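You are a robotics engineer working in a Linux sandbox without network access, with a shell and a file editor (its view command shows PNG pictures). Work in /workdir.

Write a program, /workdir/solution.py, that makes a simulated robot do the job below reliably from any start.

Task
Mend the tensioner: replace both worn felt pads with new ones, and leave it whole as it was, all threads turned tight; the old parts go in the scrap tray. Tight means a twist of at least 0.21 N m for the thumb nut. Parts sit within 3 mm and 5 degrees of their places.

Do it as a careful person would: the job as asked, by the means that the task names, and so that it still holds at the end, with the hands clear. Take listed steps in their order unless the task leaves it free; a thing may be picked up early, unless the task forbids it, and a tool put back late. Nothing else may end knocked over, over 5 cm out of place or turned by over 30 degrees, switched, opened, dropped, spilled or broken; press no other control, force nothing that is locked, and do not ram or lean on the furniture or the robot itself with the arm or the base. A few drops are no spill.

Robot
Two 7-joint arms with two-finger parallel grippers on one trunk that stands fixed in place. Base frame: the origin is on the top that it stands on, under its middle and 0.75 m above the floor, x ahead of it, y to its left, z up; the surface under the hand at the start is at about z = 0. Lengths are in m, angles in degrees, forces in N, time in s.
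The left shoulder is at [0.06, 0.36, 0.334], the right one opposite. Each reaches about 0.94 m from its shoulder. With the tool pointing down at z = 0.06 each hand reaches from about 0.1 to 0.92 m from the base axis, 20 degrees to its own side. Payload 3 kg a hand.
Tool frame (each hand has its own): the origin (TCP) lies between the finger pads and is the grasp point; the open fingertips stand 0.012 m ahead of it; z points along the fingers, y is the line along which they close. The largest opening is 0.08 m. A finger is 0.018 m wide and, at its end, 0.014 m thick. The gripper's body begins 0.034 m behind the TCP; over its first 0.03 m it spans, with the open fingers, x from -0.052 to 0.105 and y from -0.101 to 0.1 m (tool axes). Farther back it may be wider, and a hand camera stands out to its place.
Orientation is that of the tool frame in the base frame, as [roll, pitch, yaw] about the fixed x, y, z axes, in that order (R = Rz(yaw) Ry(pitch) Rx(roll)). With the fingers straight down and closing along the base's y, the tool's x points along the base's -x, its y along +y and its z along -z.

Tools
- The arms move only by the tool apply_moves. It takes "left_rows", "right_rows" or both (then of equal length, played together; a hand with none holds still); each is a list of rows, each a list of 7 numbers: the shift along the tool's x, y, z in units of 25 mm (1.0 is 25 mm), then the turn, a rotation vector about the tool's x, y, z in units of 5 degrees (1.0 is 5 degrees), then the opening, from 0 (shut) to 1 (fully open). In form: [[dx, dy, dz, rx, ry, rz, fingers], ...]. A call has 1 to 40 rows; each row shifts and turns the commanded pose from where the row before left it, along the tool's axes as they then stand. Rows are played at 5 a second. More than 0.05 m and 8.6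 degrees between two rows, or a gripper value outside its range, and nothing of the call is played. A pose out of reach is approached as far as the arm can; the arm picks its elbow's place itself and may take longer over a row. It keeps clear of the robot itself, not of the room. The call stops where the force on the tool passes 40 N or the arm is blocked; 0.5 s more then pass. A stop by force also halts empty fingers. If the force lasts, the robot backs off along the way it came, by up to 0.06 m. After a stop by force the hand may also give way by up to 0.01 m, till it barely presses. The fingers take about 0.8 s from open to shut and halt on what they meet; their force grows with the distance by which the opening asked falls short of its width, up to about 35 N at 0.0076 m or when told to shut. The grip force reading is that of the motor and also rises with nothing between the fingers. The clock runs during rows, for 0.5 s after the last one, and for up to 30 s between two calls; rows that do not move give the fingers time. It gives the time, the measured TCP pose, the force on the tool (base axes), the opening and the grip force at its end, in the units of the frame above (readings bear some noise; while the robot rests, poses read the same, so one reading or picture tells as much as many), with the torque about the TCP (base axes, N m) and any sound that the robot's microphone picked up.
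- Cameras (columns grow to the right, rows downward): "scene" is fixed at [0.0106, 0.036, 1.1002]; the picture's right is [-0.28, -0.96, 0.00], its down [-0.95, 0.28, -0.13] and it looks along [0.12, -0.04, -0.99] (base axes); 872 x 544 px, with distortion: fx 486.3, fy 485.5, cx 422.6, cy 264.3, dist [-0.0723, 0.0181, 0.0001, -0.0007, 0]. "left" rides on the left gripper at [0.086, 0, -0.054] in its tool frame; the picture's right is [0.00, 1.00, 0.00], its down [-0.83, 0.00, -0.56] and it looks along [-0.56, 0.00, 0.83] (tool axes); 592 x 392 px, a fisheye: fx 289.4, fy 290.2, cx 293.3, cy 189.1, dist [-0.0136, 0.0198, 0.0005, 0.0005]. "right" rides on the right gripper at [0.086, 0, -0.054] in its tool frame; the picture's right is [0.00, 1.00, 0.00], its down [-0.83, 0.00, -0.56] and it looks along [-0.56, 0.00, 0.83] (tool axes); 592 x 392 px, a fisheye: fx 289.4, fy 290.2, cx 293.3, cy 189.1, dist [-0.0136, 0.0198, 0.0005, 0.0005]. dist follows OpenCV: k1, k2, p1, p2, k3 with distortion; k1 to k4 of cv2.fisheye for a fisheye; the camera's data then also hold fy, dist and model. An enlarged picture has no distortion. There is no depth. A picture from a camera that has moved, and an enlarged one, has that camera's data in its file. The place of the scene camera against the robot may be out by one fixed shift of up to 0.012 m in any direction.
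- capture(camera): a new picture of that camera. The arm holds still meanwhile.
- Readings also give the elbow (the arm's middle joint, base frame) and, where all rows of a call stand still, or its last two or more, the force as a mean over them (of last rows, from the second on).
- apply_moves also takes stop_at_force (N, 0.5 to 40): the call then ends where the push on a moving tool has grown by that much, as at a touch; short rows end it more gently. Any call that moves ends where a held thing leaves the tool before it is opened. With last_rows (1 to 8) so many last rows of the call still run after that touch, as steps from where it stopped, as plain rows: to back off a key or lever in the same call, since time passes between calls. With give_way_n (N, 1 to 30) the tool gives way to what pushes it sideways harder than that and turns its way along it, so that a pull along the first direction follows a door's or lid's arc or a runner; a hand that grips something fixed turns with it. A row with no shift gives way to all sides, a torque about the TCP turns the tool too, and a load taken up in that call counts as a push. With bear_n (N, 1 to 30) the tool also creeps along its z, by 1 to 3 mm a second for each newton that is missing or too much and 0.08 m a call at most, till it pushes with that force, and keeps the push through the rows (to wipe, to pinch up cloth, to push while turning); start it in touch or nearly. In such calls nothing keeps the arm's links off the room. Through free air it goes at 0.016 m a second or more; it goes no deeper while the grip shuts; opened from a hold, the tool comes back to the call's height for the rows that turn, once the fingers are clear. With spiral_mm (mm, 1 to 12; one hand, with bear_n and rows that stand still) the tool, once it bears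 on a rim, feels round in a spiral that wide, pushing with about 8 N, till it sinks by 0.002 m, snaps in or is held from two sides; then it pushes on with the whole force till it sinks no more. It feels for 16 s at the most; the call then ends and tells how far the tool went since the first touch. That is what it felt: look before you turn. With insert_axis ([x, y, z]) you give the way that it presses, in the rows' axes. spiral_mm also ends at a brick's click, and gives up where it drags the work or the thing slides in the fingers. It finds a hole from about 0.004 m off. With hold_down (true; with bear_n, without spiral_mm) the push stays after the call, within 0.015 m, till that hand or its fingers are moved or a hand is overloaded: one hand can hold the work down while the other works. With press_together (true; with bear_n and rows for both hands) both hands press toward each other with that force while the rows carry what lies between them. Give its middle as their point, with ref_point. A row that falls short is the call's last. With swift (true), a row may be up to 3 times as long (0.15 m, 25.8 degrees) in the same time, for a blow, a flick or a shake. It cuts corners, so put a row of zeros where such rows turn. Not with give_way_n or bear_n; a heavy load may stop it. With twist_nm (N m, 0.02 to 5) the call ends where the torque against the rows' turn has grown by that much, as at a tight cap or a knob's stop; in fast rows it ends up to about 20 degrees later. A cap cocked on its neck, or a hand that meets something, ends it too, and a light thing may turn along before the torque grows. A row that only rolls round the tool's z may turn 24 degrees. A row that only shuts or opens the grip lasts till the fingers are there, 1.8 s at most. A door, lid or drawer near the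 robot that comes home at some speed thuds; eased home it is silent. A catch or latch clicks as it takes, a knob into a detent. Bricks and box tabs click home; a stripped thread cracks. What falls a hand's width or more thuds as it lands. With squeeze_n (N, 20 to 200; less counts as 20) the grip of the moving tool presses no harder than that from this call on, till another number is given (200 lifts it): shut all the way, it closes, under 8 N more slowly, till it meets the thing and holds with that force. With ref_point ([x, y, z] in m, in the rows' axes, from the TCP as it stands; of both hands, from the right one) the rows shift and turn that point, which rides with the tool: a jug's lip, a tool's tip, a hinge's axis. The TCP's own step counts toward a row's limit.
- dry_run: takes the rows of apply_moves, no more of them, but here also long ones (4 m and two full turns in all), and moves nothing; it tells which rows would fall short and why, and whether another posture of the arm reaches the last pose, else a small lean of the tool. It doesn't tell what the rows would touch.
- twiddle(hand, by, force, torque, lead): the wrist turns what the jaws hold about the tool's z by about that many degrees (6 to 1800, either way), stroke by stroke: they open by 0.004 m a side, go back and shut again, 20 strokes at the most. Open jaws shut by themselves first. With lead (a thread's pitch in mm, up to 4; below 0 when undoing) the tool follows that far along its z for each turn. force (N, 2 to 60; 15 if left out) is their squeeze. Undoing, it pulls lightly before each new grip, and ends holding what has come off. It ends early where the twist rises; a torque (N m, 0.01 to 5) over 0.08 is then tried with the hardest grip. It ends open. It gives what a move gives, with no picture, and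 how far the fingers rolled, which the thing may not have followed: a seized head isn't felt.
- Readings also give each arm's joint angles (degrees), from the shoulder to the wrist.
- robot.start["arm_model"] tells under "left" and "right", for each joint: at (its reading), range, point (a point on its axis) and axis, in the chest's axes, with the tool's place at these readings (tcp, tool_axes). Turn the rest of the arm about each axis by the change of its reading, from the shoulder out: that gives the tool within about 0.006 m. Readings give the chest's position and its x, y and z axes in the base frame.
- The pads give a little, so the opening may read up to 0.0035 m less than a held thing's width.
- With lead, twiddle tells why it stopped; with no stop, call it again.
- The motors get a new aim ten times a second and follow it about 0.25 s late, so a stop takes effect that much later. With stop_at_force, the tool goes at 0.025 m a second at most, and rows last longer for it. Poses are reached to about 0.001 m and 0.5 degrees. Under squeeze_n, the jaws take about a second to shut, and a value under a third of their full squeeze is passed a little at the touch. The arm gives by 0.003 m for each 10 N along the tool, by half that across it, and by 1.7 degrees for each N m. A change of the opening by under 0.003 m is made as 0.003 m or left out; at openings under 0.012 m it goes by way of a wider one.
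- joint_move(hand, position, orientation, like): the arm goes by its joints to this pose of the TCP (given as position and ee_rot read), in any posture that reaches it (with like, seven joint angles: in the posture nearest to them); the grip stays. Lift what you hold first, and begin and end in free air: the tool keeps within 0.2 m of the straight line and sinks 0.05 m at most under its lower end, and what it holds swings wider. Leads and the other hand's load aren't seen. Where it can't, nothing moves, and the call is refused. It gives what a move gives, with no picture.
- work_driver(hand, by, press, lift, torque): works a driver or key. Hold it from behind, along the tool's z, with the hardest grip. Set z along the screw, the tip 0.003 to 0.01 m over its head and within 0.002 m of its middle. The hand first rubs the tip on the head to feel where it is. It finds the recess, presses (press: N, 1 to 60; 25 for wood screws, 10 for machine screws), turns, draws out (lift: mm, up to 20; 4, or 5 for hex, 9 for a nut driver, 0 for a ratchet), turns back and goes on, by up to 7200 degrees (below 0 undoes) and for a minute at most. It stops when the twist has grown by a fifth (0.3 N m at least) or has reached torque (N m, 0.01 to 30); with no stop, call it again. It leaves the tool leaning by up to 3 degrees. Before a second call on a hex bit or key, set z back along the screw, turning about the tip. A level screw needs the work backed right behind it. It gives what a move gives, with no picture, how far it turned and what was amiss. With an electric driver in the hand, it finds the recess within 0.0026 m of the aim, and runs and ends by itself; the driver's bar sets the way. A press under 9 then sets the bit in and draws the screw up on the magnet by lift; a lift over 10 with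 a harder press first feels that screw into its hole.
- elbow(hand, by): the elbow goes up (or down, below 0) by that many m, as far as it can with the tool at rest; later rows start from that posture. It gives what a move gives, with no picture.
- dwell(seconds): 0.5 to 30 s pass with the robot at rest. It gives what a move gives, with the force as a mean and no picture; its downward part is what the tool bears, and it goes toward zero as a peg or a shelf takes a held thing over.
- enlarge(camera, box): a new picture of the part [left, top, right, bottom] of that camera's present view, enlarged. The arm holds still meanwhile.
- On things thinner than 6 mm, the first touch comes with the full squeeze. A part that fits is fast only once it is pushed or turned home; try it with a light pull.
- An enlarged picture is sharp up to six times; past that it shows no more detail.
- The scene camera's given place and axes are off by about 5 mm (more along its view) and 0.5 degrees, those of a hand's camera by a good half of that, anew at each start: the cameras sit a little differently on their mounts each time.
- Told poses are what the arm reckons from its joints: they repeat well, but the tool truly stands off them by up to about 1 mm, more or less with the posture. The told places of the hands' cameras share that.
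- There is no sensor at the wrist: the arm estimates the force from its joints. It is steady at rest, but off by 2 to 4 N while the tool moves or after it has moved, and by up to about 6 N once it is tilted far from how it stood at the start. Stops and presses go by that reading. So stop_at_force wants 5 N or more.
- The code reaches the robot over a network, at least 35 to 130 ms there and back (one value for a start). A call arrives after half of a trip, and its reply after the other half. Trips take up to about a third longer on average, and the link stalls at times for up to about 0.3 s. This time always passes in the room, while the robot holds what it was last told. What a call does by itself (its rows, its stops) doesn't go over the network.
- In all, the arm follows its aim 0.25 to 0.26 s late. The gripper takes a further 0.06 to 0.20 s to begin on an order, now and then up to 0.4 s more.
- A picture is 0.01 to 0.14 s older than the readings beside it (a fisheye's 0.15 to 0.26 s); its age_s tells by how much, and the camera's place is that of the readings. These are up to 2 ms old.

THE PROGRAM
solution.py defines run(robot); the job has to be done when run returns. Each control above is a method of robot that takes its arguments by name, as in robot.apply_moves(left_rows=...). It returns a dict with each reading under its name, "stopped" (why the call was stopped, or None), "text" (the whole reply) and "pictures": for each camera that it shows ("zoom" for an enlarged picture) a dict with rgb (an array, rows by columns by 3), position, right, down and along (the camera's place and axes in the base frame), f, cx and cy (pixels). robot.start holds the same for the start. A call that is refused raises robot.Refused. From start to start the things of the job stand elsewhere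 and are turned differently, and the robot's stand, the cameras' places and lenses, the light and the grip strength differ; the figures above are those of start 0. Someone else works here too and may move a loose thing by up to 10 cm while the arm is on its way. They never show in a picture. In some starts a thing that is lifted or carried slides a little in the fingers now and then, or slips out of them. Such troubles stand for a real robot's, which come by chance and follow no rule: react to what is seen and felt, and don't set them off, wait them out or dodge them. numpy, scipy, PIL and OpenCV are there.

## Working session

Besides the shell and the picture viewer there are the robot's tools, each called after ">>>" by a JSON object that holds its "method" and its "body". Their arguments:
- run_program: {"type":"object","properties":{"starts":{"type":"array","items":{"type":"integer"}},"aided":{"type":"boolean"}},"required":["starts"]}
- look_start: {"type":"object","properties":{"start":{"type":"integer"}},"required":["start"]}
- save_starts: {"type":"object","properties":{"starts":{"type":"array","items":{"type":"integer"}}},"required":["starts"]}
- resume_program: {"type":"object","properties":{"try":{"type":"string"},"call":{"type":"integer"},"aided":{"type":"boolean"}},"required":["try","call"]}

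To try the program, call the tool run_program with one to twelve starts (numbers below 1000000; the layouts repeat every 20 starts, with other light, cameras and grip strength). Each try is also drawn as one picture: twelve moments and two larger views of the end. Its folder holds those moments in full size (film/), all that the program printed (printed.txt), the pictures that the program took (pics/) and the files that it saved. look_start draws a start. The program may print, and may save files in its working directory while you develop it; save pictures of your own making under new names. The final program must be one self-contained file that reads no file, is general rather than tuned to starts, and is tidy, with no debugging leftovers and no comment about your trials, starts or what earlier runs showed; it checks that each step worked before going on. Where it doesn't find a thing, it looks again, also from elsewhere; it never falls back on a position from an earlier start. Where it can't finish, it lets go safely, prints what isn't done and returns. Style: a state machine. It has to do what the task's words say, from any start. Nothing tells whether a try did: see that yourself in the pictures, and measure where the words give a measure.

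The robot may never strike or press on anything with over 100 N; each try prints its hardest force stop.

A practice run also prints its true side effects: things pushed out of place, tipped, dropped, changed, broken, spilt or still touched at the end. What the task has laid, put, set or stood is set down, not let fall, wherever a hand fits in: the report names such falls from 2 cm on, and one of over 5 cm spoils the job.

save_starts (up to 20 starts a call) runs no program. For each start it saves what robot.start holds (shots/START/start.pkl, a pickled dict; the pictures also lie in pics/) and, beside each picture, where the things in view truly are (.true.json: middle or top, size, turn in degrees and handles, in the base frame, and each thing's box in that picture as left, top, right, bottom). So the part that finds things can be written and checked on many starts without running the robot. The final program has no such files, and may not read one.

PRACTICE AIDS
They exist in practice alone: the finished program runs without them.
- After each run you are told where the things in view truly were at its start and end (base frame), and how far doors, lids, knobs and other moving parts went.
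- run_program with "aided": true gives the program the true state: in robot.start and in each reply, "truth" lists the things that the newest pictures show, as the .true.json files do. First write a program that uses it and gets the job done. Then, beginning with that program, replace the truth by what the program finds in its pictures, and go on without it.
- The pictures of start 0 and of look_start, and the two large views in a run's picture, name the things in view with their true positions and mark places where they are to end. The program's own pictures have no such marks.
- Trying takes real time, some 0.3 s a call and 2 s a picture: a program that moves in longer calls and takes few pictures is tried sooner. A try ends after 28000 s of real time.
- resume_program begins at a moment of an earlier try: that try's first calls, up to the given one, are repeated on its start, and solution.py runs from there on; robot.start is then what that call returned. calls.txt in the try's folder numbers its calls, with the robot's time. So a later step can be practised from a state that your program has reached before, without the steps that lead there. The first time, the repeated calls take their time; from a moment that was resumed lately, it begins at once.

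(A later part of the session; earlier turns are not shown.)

>>> {"method": "run_program", "body": {"starts": [100,101,102,103,104,105,106,107,108,116,118,119], "aided": true}}

```text
start 100: the program ran to its end; ended at 53 s after 58 calls; force stops 1, the hardest at 40 N; side effects: none; picture: runs/014_start100/film.png
truly, at the start (base frame, m): felt pad middle [0.059, 0.227, 0.005], turned -160.0 degrees; felt pad middle [0.285, 0.264, 0.005], turned -146.0 degrees; pressure plate middle [0.287, 0.08, 0.052], turned -90.0 degrees; wire guard middle [0.287, 0.08, 0.06], turned -90.0 degrees; thumb nut middle [0.287, 0.112, 0.072], turned -90.0 degrees; thumb nut middle [0.287, 0.048, 0.072], turned -90.0 degrees; worn felt pad middle [0.287, 0.08, 0.033], turned -90.0 degrees; worn felt pad middle [0.287, 0.08, 0.043], turned -90.0 degrees; scrap tray top [0.307, -0.21, 0.004], turned -90.0 degrees; leaflet middle [0.542, 0.116, 0.133], turned -90.0 degrees
truly, at the end (base frame, m): felt pad middle [0.059, 0.227, 0.005], turned -160.0 degrees; felt pad middle [0.284, 0.265, 0.005], turned -147.0 degrees; pressure plate middle [0.287, 0.08, 0.052], turned -90.0 degrees; wire guard middle [0.287, 0.08, 0.06], turned -90.0 degrees; thumb nut middle [0.287, 0.112, 0.072], turned -90.0 degrees; thumb nut middle [0.287, 0.048, 0.072], turned -90.0 degrees; worn felt pad middle [0.287, 0.08, 0.033], turned -90.0 degrees; worn felt pad middle [0.287, 0.08, 0.043], turned -90.0 degrees; leaflet middle [0.542, 0.116, 0.133], turned -90.0 degrees
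   TEXT: []
FINE [[-0.4, -0.5, -0.8], [0.2, 0.6, 0.3], [0.5, -0.8, 0.2], [-0.8, 0.5, 0.2]]
FINE [[0.2, -0.5, -0.1], [-0.1, 0.7, -0.5], [0.0, -0.6, -0.6], [-0.3, 0.3, 1.0]]
FINE [[0.2, -0.8, -0.7], [-0.4, 0.7, 0.2], [-0.2, -0.4, 0.3], [-0.2, -0.4, 0.3]]
DRY post (row 6: the arm would meet the robot's body; short by 0.059 m and 0.0 degrees; no clear posture reaches the last pose from here)
DRY pad ok
 r t 48.9 [0.2846, 0.2636, 0.0278] [179.9, 0.0, -145.7] err [-0.4 -0.4 -0.2] [0.1 0.1 0.3] F [0.0, -0.6, 0.2] M [-0.05, 0.02, -0.03] op 0.0 34.6 q [68.6, 45.4, 1.7, 98.7, -1.9, 35.8, 37.0] stop None
[([0.059, 0.227, 0.005], -160.0), ([0.285, 0.264, 0.005], -146.0)] (0.285, 0.264)
   TEXT: []
 r t 50.3 [0.2844, 0.2637, 0.021] [179.9, 0.0, -145.7] err [0. 0. 0.] [0. 0. 0.] F [-0.5, -1.4, 5.4] M [-0.13, -0.05, -0.06] op 0.0 35.0 q [68.7, 46.2, 1.7, 98.5, -2.0, 35.3, 37.2] stop None
   TEXT: ['stops so far: 1, the hardest at 40 N', 'stopped in row 5 (right hand): the force on the tool passed its limit at 40 N (the readings are from after the stop); the commanded pose is now the measured one']
 r t 51.8 [0.2714, 0.2731, 0.0215] [-179.8, 0.0, -154.3] err [0. 0. 0.] [0. 0. 0.] F [-0.5, 1.0, 2.8] M [-0.16, 0.05, -0.05] op 0.0001 0.0 q [71.5, 46.8, 0.0, 97.1, -0.2, 36.2, 46.0] stop stopped in row 5 (right hand): the force on the tool passed its limit at 40 N (the readings are from after the stop); the commanded pose is now the measured one
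 r t 53.0 [0.2723, 0.2726, 0.1008] [-179.9, 0.1, -154.3] err [ 0.9 -0.5 -0.7] [ 0.1 -0.   0. ] F [0.0, 1.2, 0.0] M [-0.39, -0.02, 0.1] op 0.0 0.0 q [71.2, 37.6, 0.3, 99.7, -0.4, 42.7, 46.1] stop None
DRAG [-0.034  0.022  0.   ] [([-0.226, -0.037, 0.0], -14.0), ([-0.001, 0.001, 0.0], -1.0)]

start 101: the program ran to its end; ended at 55 s after 58 calls; force stops 0; side effects: none; picture: runs/014_start101/film.png
truly, at the start (base frame, m): felt pad middle [0.374, 0.242, 0.005], turned 108.0 degrees; felt pad middle [0.207, 0.12, 0.005], turned -106.0 degrees; pressure plate middle [0.287, -0.02, 0.052], turned -90.0 degrees; wire guard middle [0.287, -0.02, 0.06], turned -90.0 degrees; thumb nut middle [0.287, 0.012, 0.072], turned -90.0 degrees; thumb nut middle [0.287, -0.052, 0.072], turned -90.0 degrees; worn felt pad middle [0.287, -0.02, 0.033], turned -90.0 degrees; worn felt pad middle [0.287, -0.02, 0.043], turned -90.0 degrees; scrap tray top [0.307, -0.31, 0.004], turned -90.0 degrees; leaflet middle [0.566, 0.032, 0.133], turned -87.0 degrees; scrap tray middle [0.307, -0.31, 0.014], turned -90.0 degrees; stock carton middle [0.647, -0.54, 0.05], turned -87.0 degrees
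truly, at the end (base frame, m): felt pad middle [0.367, 0.237, 0.005], turned 102.0 degrees; felt pad middle [0.207, 0.12, 0.005], turned -106.0 degrees; pressure plate middle [0.287, -0.02, 0.052], turned -90.0 degrees; wire guard middle [0.287, -0.02, 0.06], turned -90.0 degrees; thumb nut middle [0.287, 0.012, 0.072], turned -90.0 degrees; thumb nut middle [0.287, -0.052, 0.072], turned -90.0 degrees; worn felt pad middle [0.287, -0.02, 0.033], turned -90.0 degrees; worn felt pad middle [0.287, -0.02, 0.043], turned -90.0 degrees; leaflet middle [0.566, 0.032, 0.133], turned -87.0 degrees
   TEXT: []
FINE [[-0.3, 0.0, 0.0], [-0.2, -0.2, -0.4], [0.8, 0.2, -0.4], [-0.1, -0.3, 0.5]]
FINE [[0.0, -0.2, -0.4], [-0.2, -0.6, -0.5], [0.2, 1.1, 0.5], [0.3, -1.0, 0.4]]
FINE [[0.1, -0.3, -1.0], [-0.2, 0.0, 0.6], [0.0, 0.0, -0.5], [-0.1, 0.0, 0.6]]
DRY post (row 5: the arm would meet the robot's body; short by 0.059 m and 0.0 degrees; no clear posture reaches the last pose from here)
DRY pad ok
 r t 50.4 [0.3746, 0.2419, 0.0283] [179.9, -0.1, -72.1] err [ 0.6 -0.1  0.3] [-0.1  0.1 -0.1] F [-0.3, -2.6, 1.4] M [0.29, -0.11, 0.33] op 0.0 28.0 q [44.6, 50.2, 20.0, 93.3, -23.7, 40.9, -31.8] stop None
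[([0.374, 0.242, 0.005], 108.0), ([0.207, 0.12, 0.005], -106.0)] (0.374, 0.242)
   TEXT: []
 r t 51.9 [0.374, 0.2416, 0.023] [179.9, -0.1, -72.1] err [0. 0. 0.] [0. 0. 0.] F [-0.2, -1.8, 2.4] M [0.22, -0.11, 0.17] op 0.0 28.4 q [44.8, 50.8, 19.8, 93.1, -23.9, 40.5, -31.6] stop None
   TEXT: []
 r t 54.2 [0.3377, 0.2237, 0.021] [179.9, 0.3, -92.1] err [0. 0. 0.] [0. 0. 0.] F [1.6, 0.6, 8.6] M [0.34, 0.24, 0.3] op 0.0 28.3 q [48.7, 45.7, 16.3, 102.3, -20.3, 34.7, -10.7] stop None
 r t 55.2 [0.3383, 0.2227, 0.0979] [179.9, 0.4, -92.2] err [ 0.6 -1.  -3.1] [ 0.1 -0.  -0.1] F [1.4, -1.1, -0.1] M [0.16, 0.03, 0.21] op 0.0 28.2 q [46.1, 36.6, 19.6, 105.1, -17.4, 40.9, -12.5] stop None
DRAG [-0.035 -0.019  0.   ] [([-0.007, -0.005, 0.0], -6.0), ([-0.167, -0.122, 0.0], -214.0)]

start 102: the program ran to its end; ended at 54 s after 58 calls; force stops 1, the hardest at 40 N; side effects: none; picture: runs/014_start102/film.png
truly, at the start (base frame, m): felt pad middle [0.188, 0.248, 0.005], turned -31.0 degrees; felt pad middle [0.382, 0.24, 0.005], turned 130.0 degrees; wire guard middle [0.287, 0.08, 0.06], turned -90.0 degrees; thumb nut middle [0.287, 0.112, 0.072], turned -90.0 degrees; thumb nut middle [0.287, 0.048, 0.072], turned -90.0 degrees; worn felt pad middle [0.287, 0.08, 0.033], turned -90.0 degrees; worn felt pad middle [0.287, 0.08, 0.043], turned -90.0 degrees; scrap tray top [0.307, -0.21, 0.004], turned -90.0 degrees; leaflet middle [0.54, 0.002, 0.133], turned -88.0 degrees; stock carton middle [0.647, -0.44, 0.05], turned -87.0 degrees; scrap tray middle [0.307, -0.21, 0.014], turned -90.0 degrees
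truly, at the end (base frame, m): felt pad middle [0.188, 0.248, 0.005], turned -31.0 degrees; felt pad middle [0.375, 0.244, 0.005], turned 128.0 degrees; pressure plate middle [0.287, 0.08, 0.052], turned -90.0 degrees; wire guard middle [0.287, 0.08, 0.06], turned -90.0 degrees; thumb nut middle [0.287, 0.112, 0.072], turned -90.0 degrees; thumb nut middle [0.287, 0.048, 0.072], turned -90.0 degrees; worn felt pad middle [0.287, 0.08, 0.033], turned -90.0 degrees; worn felt pad middle [0.287, 0.08, 0.043], turned -90.0 degrees; scrap tray top [0.307, -0.21, 0.004], turned -90.0 degrees; leaflet middle [0.54, 0.002, 0.133], turned -88.0 degrees
   TEXT: []
FINE [[0.0, -0.7, -0.5], [0.0, 0.0, 0.3], [0.2, -0.1, 0.2], [0.2, -0.1, 0.2]]
FINE [[0.4, -0.6, -0.1], [-0.5, -0.1, 0.1], [0.3, 0.7, -0.3], [0.3, -0.7, 0.0]]
FINE [[0.1, -0.8, -0.2], [0.6, 0.1, -0.3], [-0.2, 0.8, 0.8], [-0.1, -0.5, -0.3]]
DRY post (row 6: the arm would meet the robot's body; short by 0.058 m and 0.0 degrees; no clear posture reaches the last pose from here)
DRY pad ok
 r t 49.1 [0.382, 0.2397, 0.0285] [-179.9, 0.0, -50.1] err [ 0.  -0.3  0.5] [ 0.1 -0.1 -0.1] F [-2.0, 4.0, -0.7] M [-0.38, -0.15, -0.01] op 0.0 28.5 q [50.1, 48.8, 13.1, 93.5, -15.6, 39.4, -59.0] stop None
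[([0.188, 0.248, 0.005], -31.0), ([0.382, 0.24, 0.005], 130.0)] (0.382, 0.24)
   TEXT: []
 r t 50.6 [0.3823, 0.24, 0.0211] [180.0, 0.0, -50.1] err [0. 0. 0.] [0. 0. 0.] F [-2.6, -0.8, 6.2] M [-0.17, 0.04, 0.05] op 0.0 28.3 q [50.2, 49.8, 12.9, 93.0, -15.8, 39.0, -58.9] stop None
   TEXT: ['stops so far: 1, the hardest at 40 N', 'stopped in row 8 (right hand): the force on the tool passed its limit at 40 N (the readings are from after the stop); the commanded pose is now the measured one']
 r t 52.7 [0.3532, 0.2502, 0.0214] [180.0, -0.1, -66.4] err [0. 0. 0.] [0. 0. 0.] F [-1.3, 0.4, 3.3] M [-0.22, -0.09, 0.0] op 0.0 0.1 q [55.2, 48.8, 10.1, 94.2, -12.6, 38.2, -41.7] stop stopped in row 8 (right hand): the force on the tool passed its limit at 40 N (the readings are from after the stop); the commanded pose is now the measured one
 r t 53.9 [0.3544, 0.2493, 0.1003] [-179.9, -0.1, -66.5] err [ 1.2 -0.9 -1.1] [ 0.  -0.1 -0.1] F [-2.0, 2.2, -0.1] M [-0.27, -0.09, -0.05] op 0.0 0.0 q [53.5, 39.9, 12.2, 96.9, -11.3, 44.4, -42.5] stop None
DRAG [-0.038  0.012  0.   ] [([-0.194, 0.008, 0.0], -161.0), ([-0.007, 0.004, 0.0], -2.0)]

start 103: the program ran to its end; ended at 58 s after 58 calls; force stops 0; side effects: none; picture: runs/014_start103/film.png
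truly, at the start (base frame, m): felt pad middle [0.119, 0.167, 0.005], turned -85.0 degrees; felt pad middle [0.403, 0.154, 0.005], turned -73.0 degrees; pressure plate middle [0.287, -0.02, 0.052], turned -90.0 degrees; wire guard middle [0.287, -0.02, 0.06], turned -90.0 degrees; thumb nut middle [0.287, 0.012, 0.072], turned -90.0 degrees; thumb nut middle [0.287, -0.052, 0.072], turned -90.0 degrees; worn felt pad middle [0.287, -0.02, 0.033], turned -90.0 degrees; worn felt pad middle [0.287, -0.02, 0.043], turned -90.0 degrees; scrap tray top [0.307, -0.31, 0.004], turned -90.0 degrees; leaflet middle [0.589, -0.108, 0.133], turned -80.0 degrees; stock carton middle [0.647, -0.54, 0.05], turned -87.0 degrees; scrap tray middle [0.307, -0.31, 0.014], turned -90.0 degrees
truly, at the end (base frame, m): felt pad middle [0.119, 0.167, 0.005], turned -85.0 degrees; felt pad middle [0.389, 0.155, 0.005], turned -78.0 degrees; pressure plate middle [0.287, -0.02, 0.052], turned -90.0 degrees; wire guard middle [0.287, -0.02, 0.06], turned -90.0 degrees; thumb nut middle [0.287, 0.012, 0.072], turned -90.0 degrees; thumb nut middle [0.287, -0.052, 0.072], turned -90.0 degrees; worn felt pad middle [0.287, -0.02, 0.033], turned -90.0 degrees; worn felt pad middle [0.287, -0.02, 0.043], turned -90.0 degrees; scrap tray top [0.307, -0.31, 0.004], turned -90.0 degrees; leaflet middle [0.589, -0.108, 0.133], turned -80.0 degrees
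   TEXT: []
FINE [[-0.1, -0.5, -1.3], [0.2, 0.3, 0.5], [0.2, 0.3, 0.5], [-0.2, -0.3, -0.5]]
FINE [[-0.5, -0.6, -1.0], [0.4, -0.1, 0.1], [0.3, -0.1, 0.0], [0.3, -0.1, 0.0]]
FINE [[-0.3, -0.9, -0.4], [0.3, 0.5, -0.4], [0.3, 0.5, -0.4], [-0.3, -0.5, 0.7]]
DRY post (row 5: the arm would meet the robot's body; short by 0.059 m and 0.0 degrees; no clear posture reaches the last pose from here)
DRY pad ok
 r t 52.0 [0.4027, 0.154, 0.0274] [180.0, 0.0, -73.0] err [-0.3  0.  -0.6] [-0.  0. -0.] F [0.4, -0.3, 0.0] M [0.06, -0.05, 0.04] op 0.0 32.0 q [36.7, 42.1, 19.3, 109.2, -24.2, 32.8, -35.0] stop None
[([0.119, 0.167, 0.005], -85.0), ([0.403, 0.154, 0.005], -73.0)] (0.403, 0.154)
   TEXT: []
 r t 53.6 [0.403, 0.1538, 0.0211] [180.0, 0.0, -73.0] err [0. 0. 0.] [0. 0. 0.] F [-1.4, -3.2, 7.0] M [0.07, 0.08, 0.19] op 0.0 32.2 q [36.9, 42.8, 19.0, 108.9, -24.6, 32.3, -34.8] stop None
   TEXT: []
 r t 56.0 [0.3641, 0.1605, 0.021] [-179.7, 0.0, -93.1] err [0. 0. 0.] [0. 0. 0.] F [4.6, -2.7, 7.0] M [0.23, -0.13, -0.07] op 0.0 31.9 q [43.7, 40.2, 15.2, 112.8, -20.6, 29.4, -13.4] stop None
 r t 57.8 [0.3641, 0.1608, 0.0989] [-180.0, 0.0, -92.9] err [ 0.   0.3 -2.1] [0.  0.3 0.2] F [0.3, -1.2, -1.7] M [0.05, 0.01, -0.19] op 0.0 31.8 q [40.3, 30.7, 19.6, 115.2, -16.6, 36.8, -16.3] stop None
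DRAG [-0.039  0.007  0.   ] [([-0.284, 0.013, 0.0], -12.0), ([-0.014, 0.001, 0.0], -5.0)]

start 104: the program ran to its end; ended at 58 s after 58 calls; force stops 1, the hardest at 40 N; side effects: none; picture: runs/014_start104/film.png
truly, at the start (base frame, m): felt pad middle [0.093, 0.159, 0.005], turned -30.0 degrees; felt pad middle [0.304, 0.292, 0.005], turned -30.0 degrees; pressure plate middle [0.237, 0.13, 0.052], turned -90.0 degrees; wire guard middle [0.237, 0.13, 0.06], turned -90.0 degrees; thumb nut middle [0.237, 0.162, 0.072], turned -90.0 degrees; thumb nut middle [0.237, 0.098, 0.072], turned -90.0 degrees; worn felt pad middle [0.237, 0.13, 0.033], turned -90.0 degrees; worn felt pad middle [0.237, 0.13, 0.043], turned -90.0 degrees; scrap tray top [0.257, -0.16, 0.004], turned -90.0 degrees; leaflet middle [0.533, 0.029, 0.133], turned -84.0 degrees
truly, at the end (base frame, m): felt pad middle [0.093, 0.159, 0.005], turned -30.0 degrees; felt pad middle [0.302, 0.294, 0.005], turned -31.0 degrees; pressure plate middle [0.237, 0.13, 0.052], turned -90.0 degrees; wire guard middle [0.237, 0.13, 0.06], turned -90.0 degrees; thumb nut middle [0.237, 0.162, 0.072], turned -90.0 degrees; thumb nut middle [0.237, 0.098, 0.072], turned -90.0 degrees; worn felt pad middle [0.237, 0.13, 0.033], turned -90.0 degrees; worn felt pad middle [0.237, 0.13, 0.043], turned -90.0 degrees; leaflet middle [0.533, 0.029, 0.133], turned -84.0 degrees
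   TEXT: []
FINE [[0.0, -0.9, -0.7], [-0.4, 0.0, 0.3], [0.6, 0.3, -0.5], [-0.5, -0.2, 0.1]]
FINE [[0.7, -0.7, -0.9], [-0.9, -0.4, 0.2], [0.1, 0.0, 0.1], [0.0, 0.1, 0.2]]
FINE [[0.0, -1.0, -0.3], [-0.2, -0.2, -0.3], [0.7, 0.0, -0.3], [0.4, 0.1, -0.1]]
DRY post (row 6: the arm would meet the robot's body; short by 0.059 m and 0.0 degrees; no clear posture reaches the last pose from here)
DRY pad ok
 r t 53.0 [0.3039, 0.2908, 0.0276] [179.9, 0.0, -30.1] err [-0.1 -1.2 -0.4] [-0.1  0.1 -0.1] F [-0.7, -1.1, 1.3] M [0.34, -0.08, -0.17] op 0.0 28.2 q [54.6, 52.0, 17.4, 88.8, -20.4, 42.5, -69.0] stop None
[([0.093, 0.159, 0.005], -30.0), ([0.304, 0.292, 0.005], -30.0)] (0.304, 0.292)
   TEXT: []
 r t 54.5 [0.3041, 0.2908, 0.0225] [179.8, 0.0, -30.1] err [0. 0. 0.] [0. 0. 0.] F [-0.9, -1.3, 1.7] M [0.35, 0.06, -0.13] op 0.0 28.1 q [54.7, 52.7, 17.3, 88.4, -20.6, 42.2, -68.9] stop None
   TEXT: ['stops so far: 1, the hardest at 40 N', 'stopped in row 9 (right hand): the force on the tool passed its limit at 40 N (the readings are from after the stop); the commanded pose is now the measured one']
 r t 56.7 [0.2801, 0.3116, 0.0213] [179.9, -0.1, -45.6] err [0. 0. 0.] [0. 0. 0.] F [-1.8, -2.1, 3.9] M [0.35, -0.12, -0.13] op 0.0 0.1 q [59.7, 54.1, 14.7, 84.9, -17.5, 43.3, -53.0] stop stopped in row 9 (right hand): the force on the tool passed its limit at 40 N (the readings are from after the stop); the commanded pose is now the measured one
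 r t 57.9 [0.2814, 0.3106, 0.1014] [-180.0, -0.1, -45.6] err [ 1.3 -1.   0.1] [ 0.1 -0.1  0. ] F [-0.6, -1.4, 1.7] M [0.13, 0.0, -0.31] op 0.0 0.0 q [57.9, 45.3, 17.0, 88.0, -16.0, 49.1, -53.8] stop None
DRAG [-0.03   0.026  0.   ] [([-0.211, -0.133, 0.0], 0.0), ([-0.002, 0.002, 0.0], -1.0)]

start 105: the program ran to its end; ended at 55 s after 58 calls; force stops 1, the hardest at 40 N; side effects: none; picture: runs/014_start105/film.png
truly, at the start (base frame, m): felt pad middle [0.12, 0.102, 0.005], turned 104.0 degrees; felt pad middle [0.292, 0.202, 0.005], turned 26.0 degrees; pressure plate middle [0.287, 0.03, 0.052], turned -90.0 degrees; wire guard middle [0.287, 0.03, 0.06], turned -90.0 degrees; thumb nut middle [0.287, 0.062, 0.072], turned -90.0 degrees; thumb nut middle [0.287, -0.002, 0.072], turned -90.0 degrees; worn felt pad middle [0.287, 0.03, 0.033], turned -90.0 degrees; worn felt pad middle [0.287, 0.03, 0.043], turned -90.0 degrees; scrap tray top [0.307, -0.26, 0.004], turned -90.0 degrees; leaflet middle [0.537, -0.101, 0.133], turned -103.0 degrees; stock carton middle [0.647, -0.49, 0.05], turned -87.0 degrees; scrap tray middle [0.307, -0.26, 0.014], turned -90.0 degrees
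truly, at the end (base frame, m): felt pad middle [0.12, 0.102, 0.005], turned 104.0 degrees; felt pad middle [0.291, 0.203, 0.005], turned 26.0 degrees; pressure plate middle [0.287, 0.03, 0.052], turned -90.0 degrees; wire guard middle [0.287, 0.03, 0.06], turned -90.0 degrees; thumb nut middle [0.287, 0.062, 0.072], turned -90.0 degrees; thumb nut middle [0.287, -0.002, 0.072], turned -90.0 degrees; worn felt pad middle [0.287, 0.03, 0.033], turned -90.0 degrees; worn felt pad middle [0.287, 0.03, 0.043], turned -90.0 degrees; leaflet middle [0.537, -0.101, 0.133], turned -103.0 degrees
   TEXT: []
FINE [[1.3, 1.0, -0.5], [-0.8, -0.3, 0.0], [0.3, 0.2, 0.4], [-0.6, -0.4, -0.7]]
FINE [[0.8, 0.5, -0.3], [-0.2, -0.1, -0.3], [-0.2, -0.1, -0.3], [0.1, 0.0, 0.7]]
FINE [[1.1, 0.6, -0.5], [-0.3, -0.2, 0.5], [-0.6, -0.3, -0.9], [0.7, 0.7, 0.3]]
DRY post (row 5: the arm would meet the robot's body; short by 0.059 m and 0.0 degrees; no clear posture reaches the last pose from here)
DRY pad ok
 r t 51.3 [0.2928, 0.2032, 0.0276] [179.8, 0.0, -154.0] err [ 0.8  1.2 -0.4] [ 0.2  0.1 -0. ] F [-0.7, 0.8, -1.1] M [-0.09, -0.19, 0.09] op 0.0 35.2 q [59.9, 39.0, 7.4, 112.1, -9.2, 29.4, 47.6] stop None
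[([0.12, 0.102, 0.005], 104.0), ([0.292, 0.202, 0.005], 26.0)] (0.292, 0.202)
   TEXT: []
 r t 52.8 [0.2931, 0.2026, 0.021] [179.9, 0.0, -154.0] err [0. 0. 0.] [0. 0. 0.] F [-1.6, -2.2, 6.8] M [-0.35, -0.06, 0.16] op 0.0 35.3 q [60.0, 39.8, 7.1, 111.8, -9.3, 28.9, 47.7] stop None
   TEXT: ['stops so far: 1, the hardest at 40 N', 'stopped in row 3 (right hand): the force on the tool passed its limit at 40 N (the readings are from after the stop); the commanded pose is now the measured one']
 r t 54.0 [0.288, 0.2071, 0.0216] [-179.8, 0.0, -158.0] err [0. 0. 0.] [0. 0. 0.] F [-1.1, -0.5, 3.5] M [-0.06, 0.06, 0.09] op 0.01 0.0 q [61.5, 39.9, 6.3, 111.2, -8.4, 29.5, 51.7] stop stopped in row 3 (right hand): the force on the tool passed its limit at 40 N (the readings are from after the stop); the commanded pose is now the measured one
 r t 55.1 [0.2887, 0.2069, 0.1014] [-179.9, 0.0, -158.0] err [ 0.7 -0.2 -0.2] [ 0.1  0.  -0. ] F [1.0, 1.1, -2.0] M [-0.1, 0.02, 0.27] op 0.0 0.0 q [60.2, 30.0, 8.0, 113.7, -6.8, 36.8, 50.6] stop None
DRAG [-0.03   0.026  0.   ] [([-0.172, -0.1, 0.0], 78.0), ([-0.001, 0.001, 0.0], 0.0)]

start 106: the program ran to its end; ended at 46 s after 45 calls; force stops 0; side effects: none; picture: runs/014_start106/film.png
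truly, at the start (base frame, m): felt pad middle [0.383, 0.369, 0.005], turned -66.0 degrees; felt pad middle [0.163, 0.22, 0.005], turned 10.0 degrees; pressure plate middle [0.287, 0.18, 0.052], turned -90.0 degrees; wire guard middle [0.287, 0.18, 0.06], turned -90.0 degrees; thumb nut middle [0.287, 0.212, 0.072], turned -90.0 degrees; thumb nut middle [0.287, 0.148, 0.072], turned -90.0 degrees; worn felt pad middle [0.287, 0.18, 0.033], turned -90.0 degrees; worn felt pad middle [0.287, 0.18, 0.043], turned -90.0 degrees; scrap tray top [0.307, -0.11, 0.004], turned -90.0 degrees; leaflet middle [0.56, 0.287, 0.133], turned -91.0 degrees; stock carton middle [0.647, -0.34, 0.05], turned -87.0 degrees
truly, at the end (base frame, m): felt pad middle [0.383, 0.369, 0.005], turned -66.0 degrees; felt pad middle [0.163, 0.22, 0.005], turned 10.0 degrees; pressure plate middle [0.287, 0.18, 0.052], turned -90.0 degrees; wire guard middle [0.287, 0.18, 0.06], turned -90.0 degrees; thumb nut middle [0.287, 0.212, 0.072], turned -90.0 degrees; thumb nut middle [0.287, 0.148, 0.072], turned -90.0 degrees; worn felt pad middle [0.287, 0.18, 0.033], turned -90.0 degrees; worn felt pad middle [0.287, 0.18, 0.043], turned -90.0 degrees; scrap tray top [0.307, -0.11, 0.004], turned -90.0 degrees; leaflet middle [0.56, 0.287, 0.133], turned -91.0 degrees; scrap tray middle [0.307, -0.11, 0.014], turned -90.0 degrees
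   TEXT: []
FINE [[0.6, 0.8, -0.3], [-0.2, -0.1, -0.5], [-0.1, -0.2, 0.5], [-0.1, -0.2, 0.4]]
FINE [[0.1, 0.5, -0.1], [0.2, 0.5, 0.0], [-0.4, -0.4, -0.2], [-0.4, -0.5, -0.4]]
FINE [[0.3, 0.5, 0.0], [-0.4, -0.1, -0.4], [-0.3, -0.1, -0.3], [0.5, 0.3, 0.5]]
DRY post (row 7: the arm would meet the robot's body; short by 0.059 m and 0.0 degrees; no clear posture reaches the last pose from here)
DRY pad (row 5: the arm would meet the robot's body; short by 0.047 m and 0.0 degrees; no clear posture reaches the last pose from here; it does with the tool turned by [17.0, 25.0, 0.0] degrees about the bas

start 107: the program ran to its end; ended at 56 s after 58 calls; force stops 0; side effects: none; picture: runs/014_start107/film.png
truly, at the start (base frame, m): felt pad middle [0.122, 0.163, 0.005], turned 136.0 degrees; felt pad middle [0.304, 0.252, 0.005], turned -143.0 degrees; pressure plate middle [0.237, 0.08, 0.052], turned -90.0 degrees; wire guard middle [0.237, 0.08, 0.06], turned -90.0 degrees; thumb nut middle [0.237, 0.112, 0.072], turned -90.0 degrees; thumb nut middle [0.237, 0.048, 0.072], turned -90.0 degrees; worn felt pad middle [0.237, 0.08, 0.033], turned -90.0 degrees; worn felt pad middle [0.237, 0.08, 0.043], turned -90.0 degrees; scrap tray top [0.257, -0.21, 0.004], turned -90.0 degrees; leaflet middle [0.499, 0.137, 0.133], turned -91.0 degrees; stock carton middle [0.597, -0.44, 0.05], turned -87.0 degrees
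truly, at the end (base frame, m): felt pad middle [0.122, 0.163, 0.005], turned 136.0 degrees; felt pad middle [0.298, 0.256, 0.005], turned -147.0 degrees; pressure plate middle [0.237, 0.08, 0.052], turned -90.0 degrees; wire guard middle [0.237, 0.08, 0.06], turned -90.0 degrees; thumb nut middle [0.237, 0.112, 0.072], turned -90.0 degrees; thumb nut middle [0.237, 0.048, 0.072], turned -90.0 degrees; worn felt pad middle [0.237, 0.08, 0.033], turned -90.0 degrees; worn felt pad middle [0.237, 0.08, 0.043], turned -90.0 degrees; scrap tray top [0.257, -0.21, 0.004], turned -90.0 degrees; leaflet middle [0.499, 0.137, 0.133], turned -91.0 degrees
   TEXT: []
FINE [[0.5, -0.2, -1.1], [0.5, -0.4, -0.4], [-0.6, 0.2, 0.8], [0.8, 0.7, -0.6]]
FINE [[1.0, -0.4, -1.3], [-0.2, 0.2, 0.2], [-0.1, 0.2, 0.1], [-0.1, 0.2, 0.1]]
FINE [[0.9, 0.0, -1.1], [-0.2, 0.2, -0.2], [-0.1, 0.2, -0.2], [0.1, -0.7, 0.1]]
DRY post (row 5: the arm would meet the robot's body; short by 0.058 m and 0.0 degrees; no clear posture reaches the last pose from here)
DRY pad ok
 r t 50.5 [0.3053, 0.2515, 0.0277] [179.8, 0.0, -143.0] err [ 1.3 -0.5 -0.3] [0.2 0.1 0. ] F [-2.3, 1.4, 1.3] M [-0.32, -0.25, 0.06] op 0.0 31.7 q [63.2, 45.0, 5.2, 99.8, -6.0, 35.4, 34.8] stop None
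[([0.122, 0.163, 0.005], 136.0), ([0.304, 0.252, 0.005], -143.0)] (0.304, 0.252)
   TEXT: []
 r t 52.0 [0.305, 0.252, 0.0223] [179.8, 0.0, -143.0] err [0. 0. 0.] [0. 0. 0.] F [-2.4, 1.3, 3.0] M [-0.31, -0.18, 0.06] op 0.0 31.5 q [63.3, 45.7, 5.1, 99.5, -6.1, 35.0, 34.8] stop None
   TEXT: []
 r t 54.4 [0.2704, 0.2737, 0.0215] [-179.7, 0.0, -163.0] err [0. 0. 0.] [0. 0. 0.] F [0.7, 2.9, 4.6] M [-0.26, -0.23, 0.1] op 0.0 31.0 q [70.5, 46.9, 1.3, 96.9, -1.8, 36.5, 55.8] stop None
 r t 55.6 [0.2704, 0.2727, 0.1006] [-179.8, -0.1, -163.0] err [ 0.  -1.  -0.9] [ 0.1  0.1 -0. ] F [-1.1, 0.3, 3.0] M [-0.12, -0.04, -0.05] op 0.0 31.9 q [70.0, 37.7, 1.8, 99.7, -1.7, 42.9, 55.6] stop None
DRAG [-0.034  0.021  0.   ] [([-0.182, -0.089, 0.0], 279.0), ([-0.006, 0.004, 0.0], -4.0)]

start 108: the program ran to its end; ended at 52 s after 58 calls; force stops 0; side effects: none; picture: runs/014_start108/film.png
truly, at the start (base frame, m): felt pad middle [0.361, 0.269, 0.005], turned 64.0 degrees; felt pad middle [0.152, 0.062, 0.005], turned -168.0 degrees; pressure plate middle [0.287, 0.08, 0.052], turned -90.0 degrees; wire guard middle [0.287, 0.08, 0.06], turned -90.0 degrees; thumb nut middle [0.287, 0.112, 0.072], turned -90.0 degrees; thumb nut middle [0.287, 0.048, 0.072], turned -90.0 degrees; worn felt pad middle [0.287, 0.08, 0.033], turned -90.0 degrees; worn felt pad middle [0.287, 0.08, 0.043], turned -90.0 degrees; scrap tray top [0.307, -0.21, 0.004], turned -90.0 degrees; leaflet middle [0.612, 0.175, 0.133], turned -85.0 degrees; stock carton middle [0.647, -0.44, 0.05], turned -87.0 degrees; scrap tray middle [0.307, -0.21, 0.014], turned -90.0 degrees
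truly, at the end (base frame, m): felt pad middle [0.347, 0.271, 0.005], turned 56.0 degrees; felt pad middle [0.152, 0.062, 0.005], turned -168.0 degrees; pressure plate middle [0.287, 0.08, 0.052], turned -90.0 degrees; wire guard middle [0.287, 0.08, 0.06], turned -90.0 degrees; thumb nut middle [0.287, 0.112, 0.072], turned -90.0 degrees; thumb nut middle [0.287, 0.048, 0.072], turned -90.0 degrees; worn felt pad middle [0.287, 0.08, 0.033], turned -90.0 degrees; worn felt pad middle [0.287, 0.08, 0.043], turned -90.0 degrees; leaflet middle [0.612, 0.175, 0.133], turned -85.0 degrees
   TEXT: []
FINE [[-0.2, -0.4, -1.0], [0.6, 0.4, 0.9], [0.0, -0.6, -0.6], [-1.2, 0.0, 0.5]]
FINE [[0.3, -0.2, -0.3], [0.1, -0.4, -0.3], [-0.8, 0.3, 0.6], [0.6, -0.7, -0.7]]
FINE [[-0.2, -0.1, -0.3], [-0.2, 0.0, -0.4], [0.4, -0.5, 0.5], [0.2, -0.4, 0.3]]
DRY post (row 6: the arm would meet the robot's body; short by 0.059 m and 0.0 degrees; no clear posture reaches the last pose from here)
DRY pad ok
 r t 47.5 [0.3614, 0.269, 0.0282] [180.0, 0.0, -116.2] err [0.4 0.  0.2] [ 0.   0.  -0.2] F [0.2, -0.1, 0.3] M [0.17, 0.06, 0.22] op 0.0 27.3 q [58.8, 50.7, 6.6, 88.7, -7.8, 41.0, 5.0] stop None
[([0.361, 0.269, 0.005], 64.0), ([0.152, 0.062, 0.005], -168.0)] (0.361, 0.269)
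   TEXT: []
 r t 49.0 [0.3614, 0.2692, 0.022] [180.0, 0.1, -116.1] err [0. 0. 0.] [0. 0. 0.] F [0.8, 0.4, 4.7] M [0.01, 0.12, 0.15] op 0.0 27.1 q [58.8, 51.4, 6.5, 88.5, -7.9, 40.5, 5.0] stop None
   TEXT: []
 r t 51.3 [0.322, 0.2733, 0.0218] [-179.8, 0.2, -135.7] err [0. 0. 0.] [0. 0. 0.] F [3.9, 0.0, 5.7] M [0.11, 0.14, 0.04] op 0.0 27.8 q [64.9, 49.3, 2.9, 92.2, -4.0, 38.5, 25.7] stop None
 r t 52.4 [0.322, 0.2728, 0.0987] [-179.9, 0.1, -135.7] err [ 0.  -0.5 -3.1] [0.  0.1 0. ] F [1.5, -0.8, 0.5] M [0.2, 0.27, 0.05] op 0.0 27.9 q [64.2, 40.6, 3.8, 94.8, -3.7, 44.7, 25.4] stop None
DRAG [-0.04   0.004  0.   ] [([-0.014, 0.002, 0.0], -8.0), ([-0.209, -0.207, 0.0], -232.0)]

start 116: the program ran to its end; ended at 58 s after 58 calls; force stops 0; side effects: none; picture: runs/014_start116/film.png
truly, at the start (base frame, m): felt pad middle [0.198, 0.196, 0.005], turned 173.0 degrees; felt pad middle [0.33, 0.22, 0.005], turned -30.0 degrees; pressure plate middle [0.287, -0.02, 0.052], turned -90.0 degrees; wire guard middle [0.287, -0.02, 0.06], turned -90.0 degrees; thumb nut middle [0.287, 0.012, 0.072], turned -90.0 degrees; thumb nut middle [0.287, -0.052, 0.072], turned -90.0 degrees; worn felt pad middle [0.287, -0.02, 0.033], turned -90.0 degrees; worn felt pad middle [0.287, -0.02, 0.043], turned -90.0 degrees; scrap tray top [0.307, -0.31, 0.004], turned -90.0 degrees; leaflet middle [0.574, -0.11, 0.133], turned -92.0 degrees; stock carton middle [0.647, -0.54, 0.05], turned -87.0 degrees
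truly, at the end (base frame, m): felt pad middle [0.198, 0.196, 0.005], turned 173.0 degrees; felt pad middle [0.317, 0.21, 0.005], turned -36.0 degrees; pressure plate middle [0.287, -0.02, 0.052], turned -90.0 degrees; wire guard middle [0.287, -0.02, 0.06], turned -90.0 degrees; thumb nut middle [0.287, 0.012, 0.072], turned -90.0 degrees; thumb nut middle [0.287, -0.052, 0.072], turned -90.0 degrees; worn felt pad middle [0.287, -0.02, 0.033], turned -90.0 degrees; worn felt pad middle [0.287, -0.02, 0.043], turned -90.0 degrees; leaflet middle [0.574, -0.11, 0.133], turned -92.0 degrees
   TEXT: []
FINE [[-0.1, -0.4, -0.1], [0.8, -0.2, -0.7], [-1.1, 0.6, 0.5], [0.6, -0.5, 0.3]]
FINE [[0.3, -0.2, -0.6], [-0.1, -0.4, -0.3], [-0.2, -0.4, 0.6], [0.4, 1.0, -0.3]]
FINE [[0.3, -0.4, -0.6], [0.1, -0.1, -0.5], [0.2, 0.0, 0.5], [0.1, 0.0, 0.4]]
DRY post (row 5: the arm would meet the robot's body; short by 0.059 m and 0.0 degrees; no clear posture reaches the last pose from here)
DRY pad ok
 r t 52.9 [0.3309, 0.2198, 0.0281] [179.8, -0.2, -30.2] err [ 0.9 -0.2  0.1] [-0.3 -0.1 -0.2] F [2.1, 0.4, 0.6] M [-0.05, 0.28, 0.0] op 0.0 33.9 q [43.5, 45.6, 22.3, 103.4, -27.3, 36.7, -67.8] stop None
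[([0.198, 0.196, 0.005], 173.0), ([0.33, 0.22, 0.005], -30.0)] (0.33, 0.22)
   TEXT: []
 r t 54.4 [0.3307, 0.2203, 0.0213] [179.9, -0.1, -30.2] err [0. 0. 0.] [0. 0. 0.] F [-1.1, -2.6, 5.7] M [0.04, 0.17, 0.12] op 0.0 34.6 q [43.8, 46.4, 22.0, 103.1, -27.6, 36.1, -67.6] stop None
   TEXT: []
 r t 56.8 [0.2967, 0.2, 0.0212] [-179.6, 0.1, -50.3] err [0. 0. 0.] [0. 0. 0.] F [4.5, -0.7, 5.7] M [0.22, -0.01, 0.08] op 0.0 33.7 q [48.0, 41.4, 18.3, 111.5, -24.3, 30.5, -46.5] stop None
 r t 58.0 [0.2957, 0.2003, 0.0994] [179.8, 0.1, -49.9] err [-1.   0.3 -1.8] [-0.4  0.5  0.4] F [1.0, -0.5, 0.2] M [0.04, 0.08, -0.04] op 0.0 33.8 q [44.0, 32.1, 23.5, 113.8, -19.8, 38.0, -50.0] stop None
DRAG [-0.035 -0.02   0.   ] [([-0.132, -0.024, 0.0], 203.0), ([-0.013, -0.01, 0.0], -6.0)]

start 118: the program ran to its end; ended at 59 s after 58 calls; force stops 1, the hardest at 40 N; side effects: none; picture: runs/014_start118/film.png
truly, at the start (base frame, m): felt pad middle [0.143, -0.04, 0.005], turned -96.0 degrees; felt pad middle [0.233, 0.226, 0.005], turned -165.0 degrees; wire guard middle [0.287, 0.03, 0.06], turned -90.0 degrees; thumb nut middle [0.287, 0.062, 0.072], turned -90.0 degrees; thumb nut middle [0.287, -0.002, 0.072], turned -90.0 degrees; worn felt pad middle [0.287, 0.03, 0.033], turned -90.0 degrees; worn felt pad middle [0.287, 0.03, 0.043], turned -90.0 degrees; scrap tray top [0.307, -0.26, 0.004], turned -90.0 degrees; leaflet middle [0.605, -0.018, 0.133], turned -96.0 degrees; stock carton middle [0.647, -0.49, 0.05], turned -87.0 degrees; scrap tray middle [0.307, -0.26, 0.014], turned -90.0 degrees
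truly, at the end (base frame, m): felt pad middle [0.143, -0.04, 0.005], turned -96.0 degrees; felt pad middle [0.235, 0.226, 0.005], turned -166.0 degrees; pressure plate middle [0.287, 0.03, 0.052], turned -90.0 degrees; wire guard middle [0.287, 0.03, 0.06], turned -90.0 degrees; thumb nut middle [0.287, 0.062, 0.072], turned -90.0 degrees; thumb nut middle [0.287, -0.002, 0.072], turned -90.0 degrees; worn felt pad middle [0.287, 0.03, 0.033], turned -90.0 degrees; worn felt pad middle [0.287, 0.03, 0.043], turned -90.0 degrees; scrap tray top [0.307, -0.26, 0.004], turned -90.0 degrees; leaflet middle [0.605, -0.018, 0.133], turned -96.0 degrees
   TEXT: []
FINE [[1.4, 0.0, -0.3], [-0.3, -0.7, -0.4], [-0.2, 0.5, -0.3], [-0.3, -0.6, 0.7]]
FINE [[1.0, -0.1, -0.1], [0.0, 0.0, -0.1], [0.1, 0.0, -0.1], [0.1, 0.0, -0.1]]
FINE [[0.7, -0.8, -0.5], [0.5, -0.3, -0.6], [-0.2, 1.1, 0.6], [-0.6, -0.1, 0.3]]
DRY post (row 5: the arm would meet the robot's body; short by 0.058 m and 0.0 degrees; no clear posture reaches the last pose from here)
DRY pad ok
 r t 53.9 [0.2341, 0.2251, 0.0273] [179.8, -0.2, -165.2] err [ 1.1 -0.9 -0.7] [ 0.1  0.2 -0.2] F [0.9, -0.8, 1.3] M [0.14, 0.0, 0.0] op 0.0 33.4 q [65.1, 39.2, 8.0, 111.7, -9.7, 29.7, 64.9] stop None
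[([0.143, -0.04, 0.005], -96.0), ([0.233, 0.226, 0.005], -165.0)] (0.233, 0.226)
   TEXT: []
 r t 55.5 [0.2346, 0.2258, 0.0227] [179.8, -0.2, -165.2] err [0. 0. 0.] [0. 0. 0.] F [0.4, 0.0, 1.6] M [0.07, -0.06, -0.03] op 0.0 33.2 q [65.2, 39.9, 7.8, 111.4, -9.8, 29.4, 65.0] stop None
   TEXT: ['stops so far: 1, the hardest at 40 N', 'stopped in row 6 (right hand): the force on the tool passed its limit at 40 N (the readings are from after the stop); the commanded pose is now the measured one']
 r t 57.2 [0.2561, 0.2286, 0.022] [180.0, 0.0, -176.3] err [0. 0. 0.] [0. 0. 0.] F [-0.4, -0.6, 1.7] M [0.06, -0.18, -0.09] op 0.0 0.0 q [65.9, 40.9, 5.5, 109.2, -7.0, 30.2, 72.5] stop stopped in row 6 (right hand): the force on the tool passed its limit at 40 N (the readings are from after the stop); the commanded pose is now the measured one
 r t 58.5 [0.255, 0.2286, 0.1019] [179.9, 0.0, -176.2] err [-1.1  0.  -0.1] [0.1 0.  0.1] F [-0.1, -0.1, -0.5] M [0.03, 0.02, -0.08] op 0.0 0.1 q [65.0, 31.0, 6.9, 111.7, -5.7, 37.6, 71.6] stop None
DRAG [0.04  0.006 0.   ] [([-0.09, -0.266, 0.0], 69.0), ([0.002, 0.0, 0.0], -1.0)]

start 119: the program ran to its end; ended at 53 s after 58 calls; force stops 1, the hardest at 40 N; side effects: none; picture: runs/014_start119/film.png
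truly, at the start (base frame, m): felt pad middle [0.19, 0.191, 0.005], turned 98.0 degrees; felt pad middle [0.157, -0.023, 0.005], turned 141.0 degrees; pressure plate middle [0.287, -0.02, 0.052], turned -90.0 degrees; wire guard middle [0.287, -0.02, 0.06], turned -90.0 degrees; thumb nut middle [0.287, 0.012, 0.072], turned -90.0 degrees; thumb nut middle [0.287, -0.052, 0.072], turned -90.0 degrees; worn felt pad middle [0.287, -0.02, 0.033], turned -90.0 degrees; worn felt pad middle [0.287, -0.02, 0.043], turned -90.0 degrees; scrap tray top [0.307, -0.31, 0.004], turned -90.0 degrees; leaflet middle [0.561, 0.059, 0.133], turned -81.0 degrees; stock carton middle [0.647, -0.54, 0.05], turned -87.0 degrees; scrap tray middle [0.307, -0.31, 0.014], turned -90.0 degrees
truly, at the end (base frame, m): felt pad middle [0.191, 0.19, 0.005], turned 98.0 degrees; felt pad middle [0.157, -0.023, 0.005], turned 141.0 degrees; pressure plate middle [0.287, -0.02, 0.052], turned -90.0 degrees; wire guard middle [0.287, -0.02, 0.06], turned -90.0 degrees; thumb nut middle [0.287, 0.012, 0.072], turned -90.0 degrees; thumb nut middle [0.287, -0.052, 0.072], turned -90.0 degrees; worn felt pad middle [0.287, -0.02, 0.033], turned -90.0 degrees; worn felt pad middle [0.287, -0.02, 0.043], turned -90.0 degrees; leaflet middle [0.561, 0.059, 0.133], turned -81.0 degrees
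   TEXT: []
FINE [[-0.6, -0.3, -1.1], [0.4, 0.0, 0.2], [0.4, 0.0, 0.2], [0.4, 0.1, 0.2]]
FINE [[-0.1, 0.0, -1.1], [-0.1, -0.3, -0.1], [-0.1, -0.3, -0.2], [0.8, 0.1, 0.9]]
FINE [[0.2, -0.6, -0.5], [-0.6, 0.3, -0.8], [0.4, 0.7, 0.4], [0.0, -0.4, 0.3]]
DRY post (row 5: the arm would meet the robot's body; short by 0.059 m and 0.0 degrees; no clear posture reaches the last pose from here)
DRY pad ok
 r t 49.0 [0.1899, 0.1913, 0.0273] [-179.8, 0.0, -81.9] err [-0.1  0.3 -0.7] [ 0.  -0.2  0.1] F [-1.2, 0.8, 0.3] M [-0.17, -0.02, 0.33] op 0.0 31.6 q [58.2, 35.7, 16.7, 120.9, -22.7, 26.3, -5.6] stop None
[([0.19, 0.191, 0.005], 98.0), ([0.157, -0.023, 0.005], 141.0)] (0.19, 0.191)
   TEXT: []
 r t 50.5 [0.1902, 0.1911, 0.0215] [-179.8, 0.0, -81.8] err [0. 0. 0.] [0. 0. 0.] F [-1.5, -0.3, 5.1] M [-0.46, 0.2, 0.24] op 0.0 31.5 q [58.4, 36.4, 16.4, 120.7, -23.0, 25.8, -5.5] stop None
   TEXT: ['stops so far: 1, the hardest at 40 N', 'stopped in row 4 (right hand): the force on the tool passed its limit at 40 N (the readings are from after the stop); the commanded pose is now the measured one']
 r t 51.8 [0.2017, 0.189, 0.0217] [179.9, 0.0, -87.6] err [0. 0. 0.] [0. 0. 0.] F [-1.3, 0.2, 4.1] M [-0.16, -0.18, 0.17] op 0.0 0.1 q [58.2, 36.3, 15.6, 120.6, -21.4, 25.6, -2.2] stop stopped in row 4 (right hand): the force on the tool passed its limit at 40 N (the readings are from after the stop); the commanded pose is now the measured one
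 r t 52.8 [0.2005, 0.1887, 0.1001] [-180.0, 0.1, -87.5] err [-1.2 -0.3 -1.6] [ 0.1 -0.1  0.1] F [-2.2, 1.3, 0.0] M [-0.34, -0.11, 0.23] op 0.0 0.0 q [54.1, 25.9, 20.9, 123.4, -16.4, 33.1, -5.6] stop None
DRAG [ 0.04  -0.006  0.   ] [([0.001, -0.001, 0.0], 0.0), ([-0.033, -0.214, 0.0], 43.0)]
```

```bash
cd /workdir; ls runs
```

```text
002_start1
003_start0
004_start0
005_start0
006_start0
007_start0
008_start1
009_start1
010_start1
011_start1
012_start1
013_start1
014_start100
014_start101
014_start102
014_start103
014_start104
014_start105
014_start106
014_start107
014_start108
014_start116
014_start118
014_start119
```

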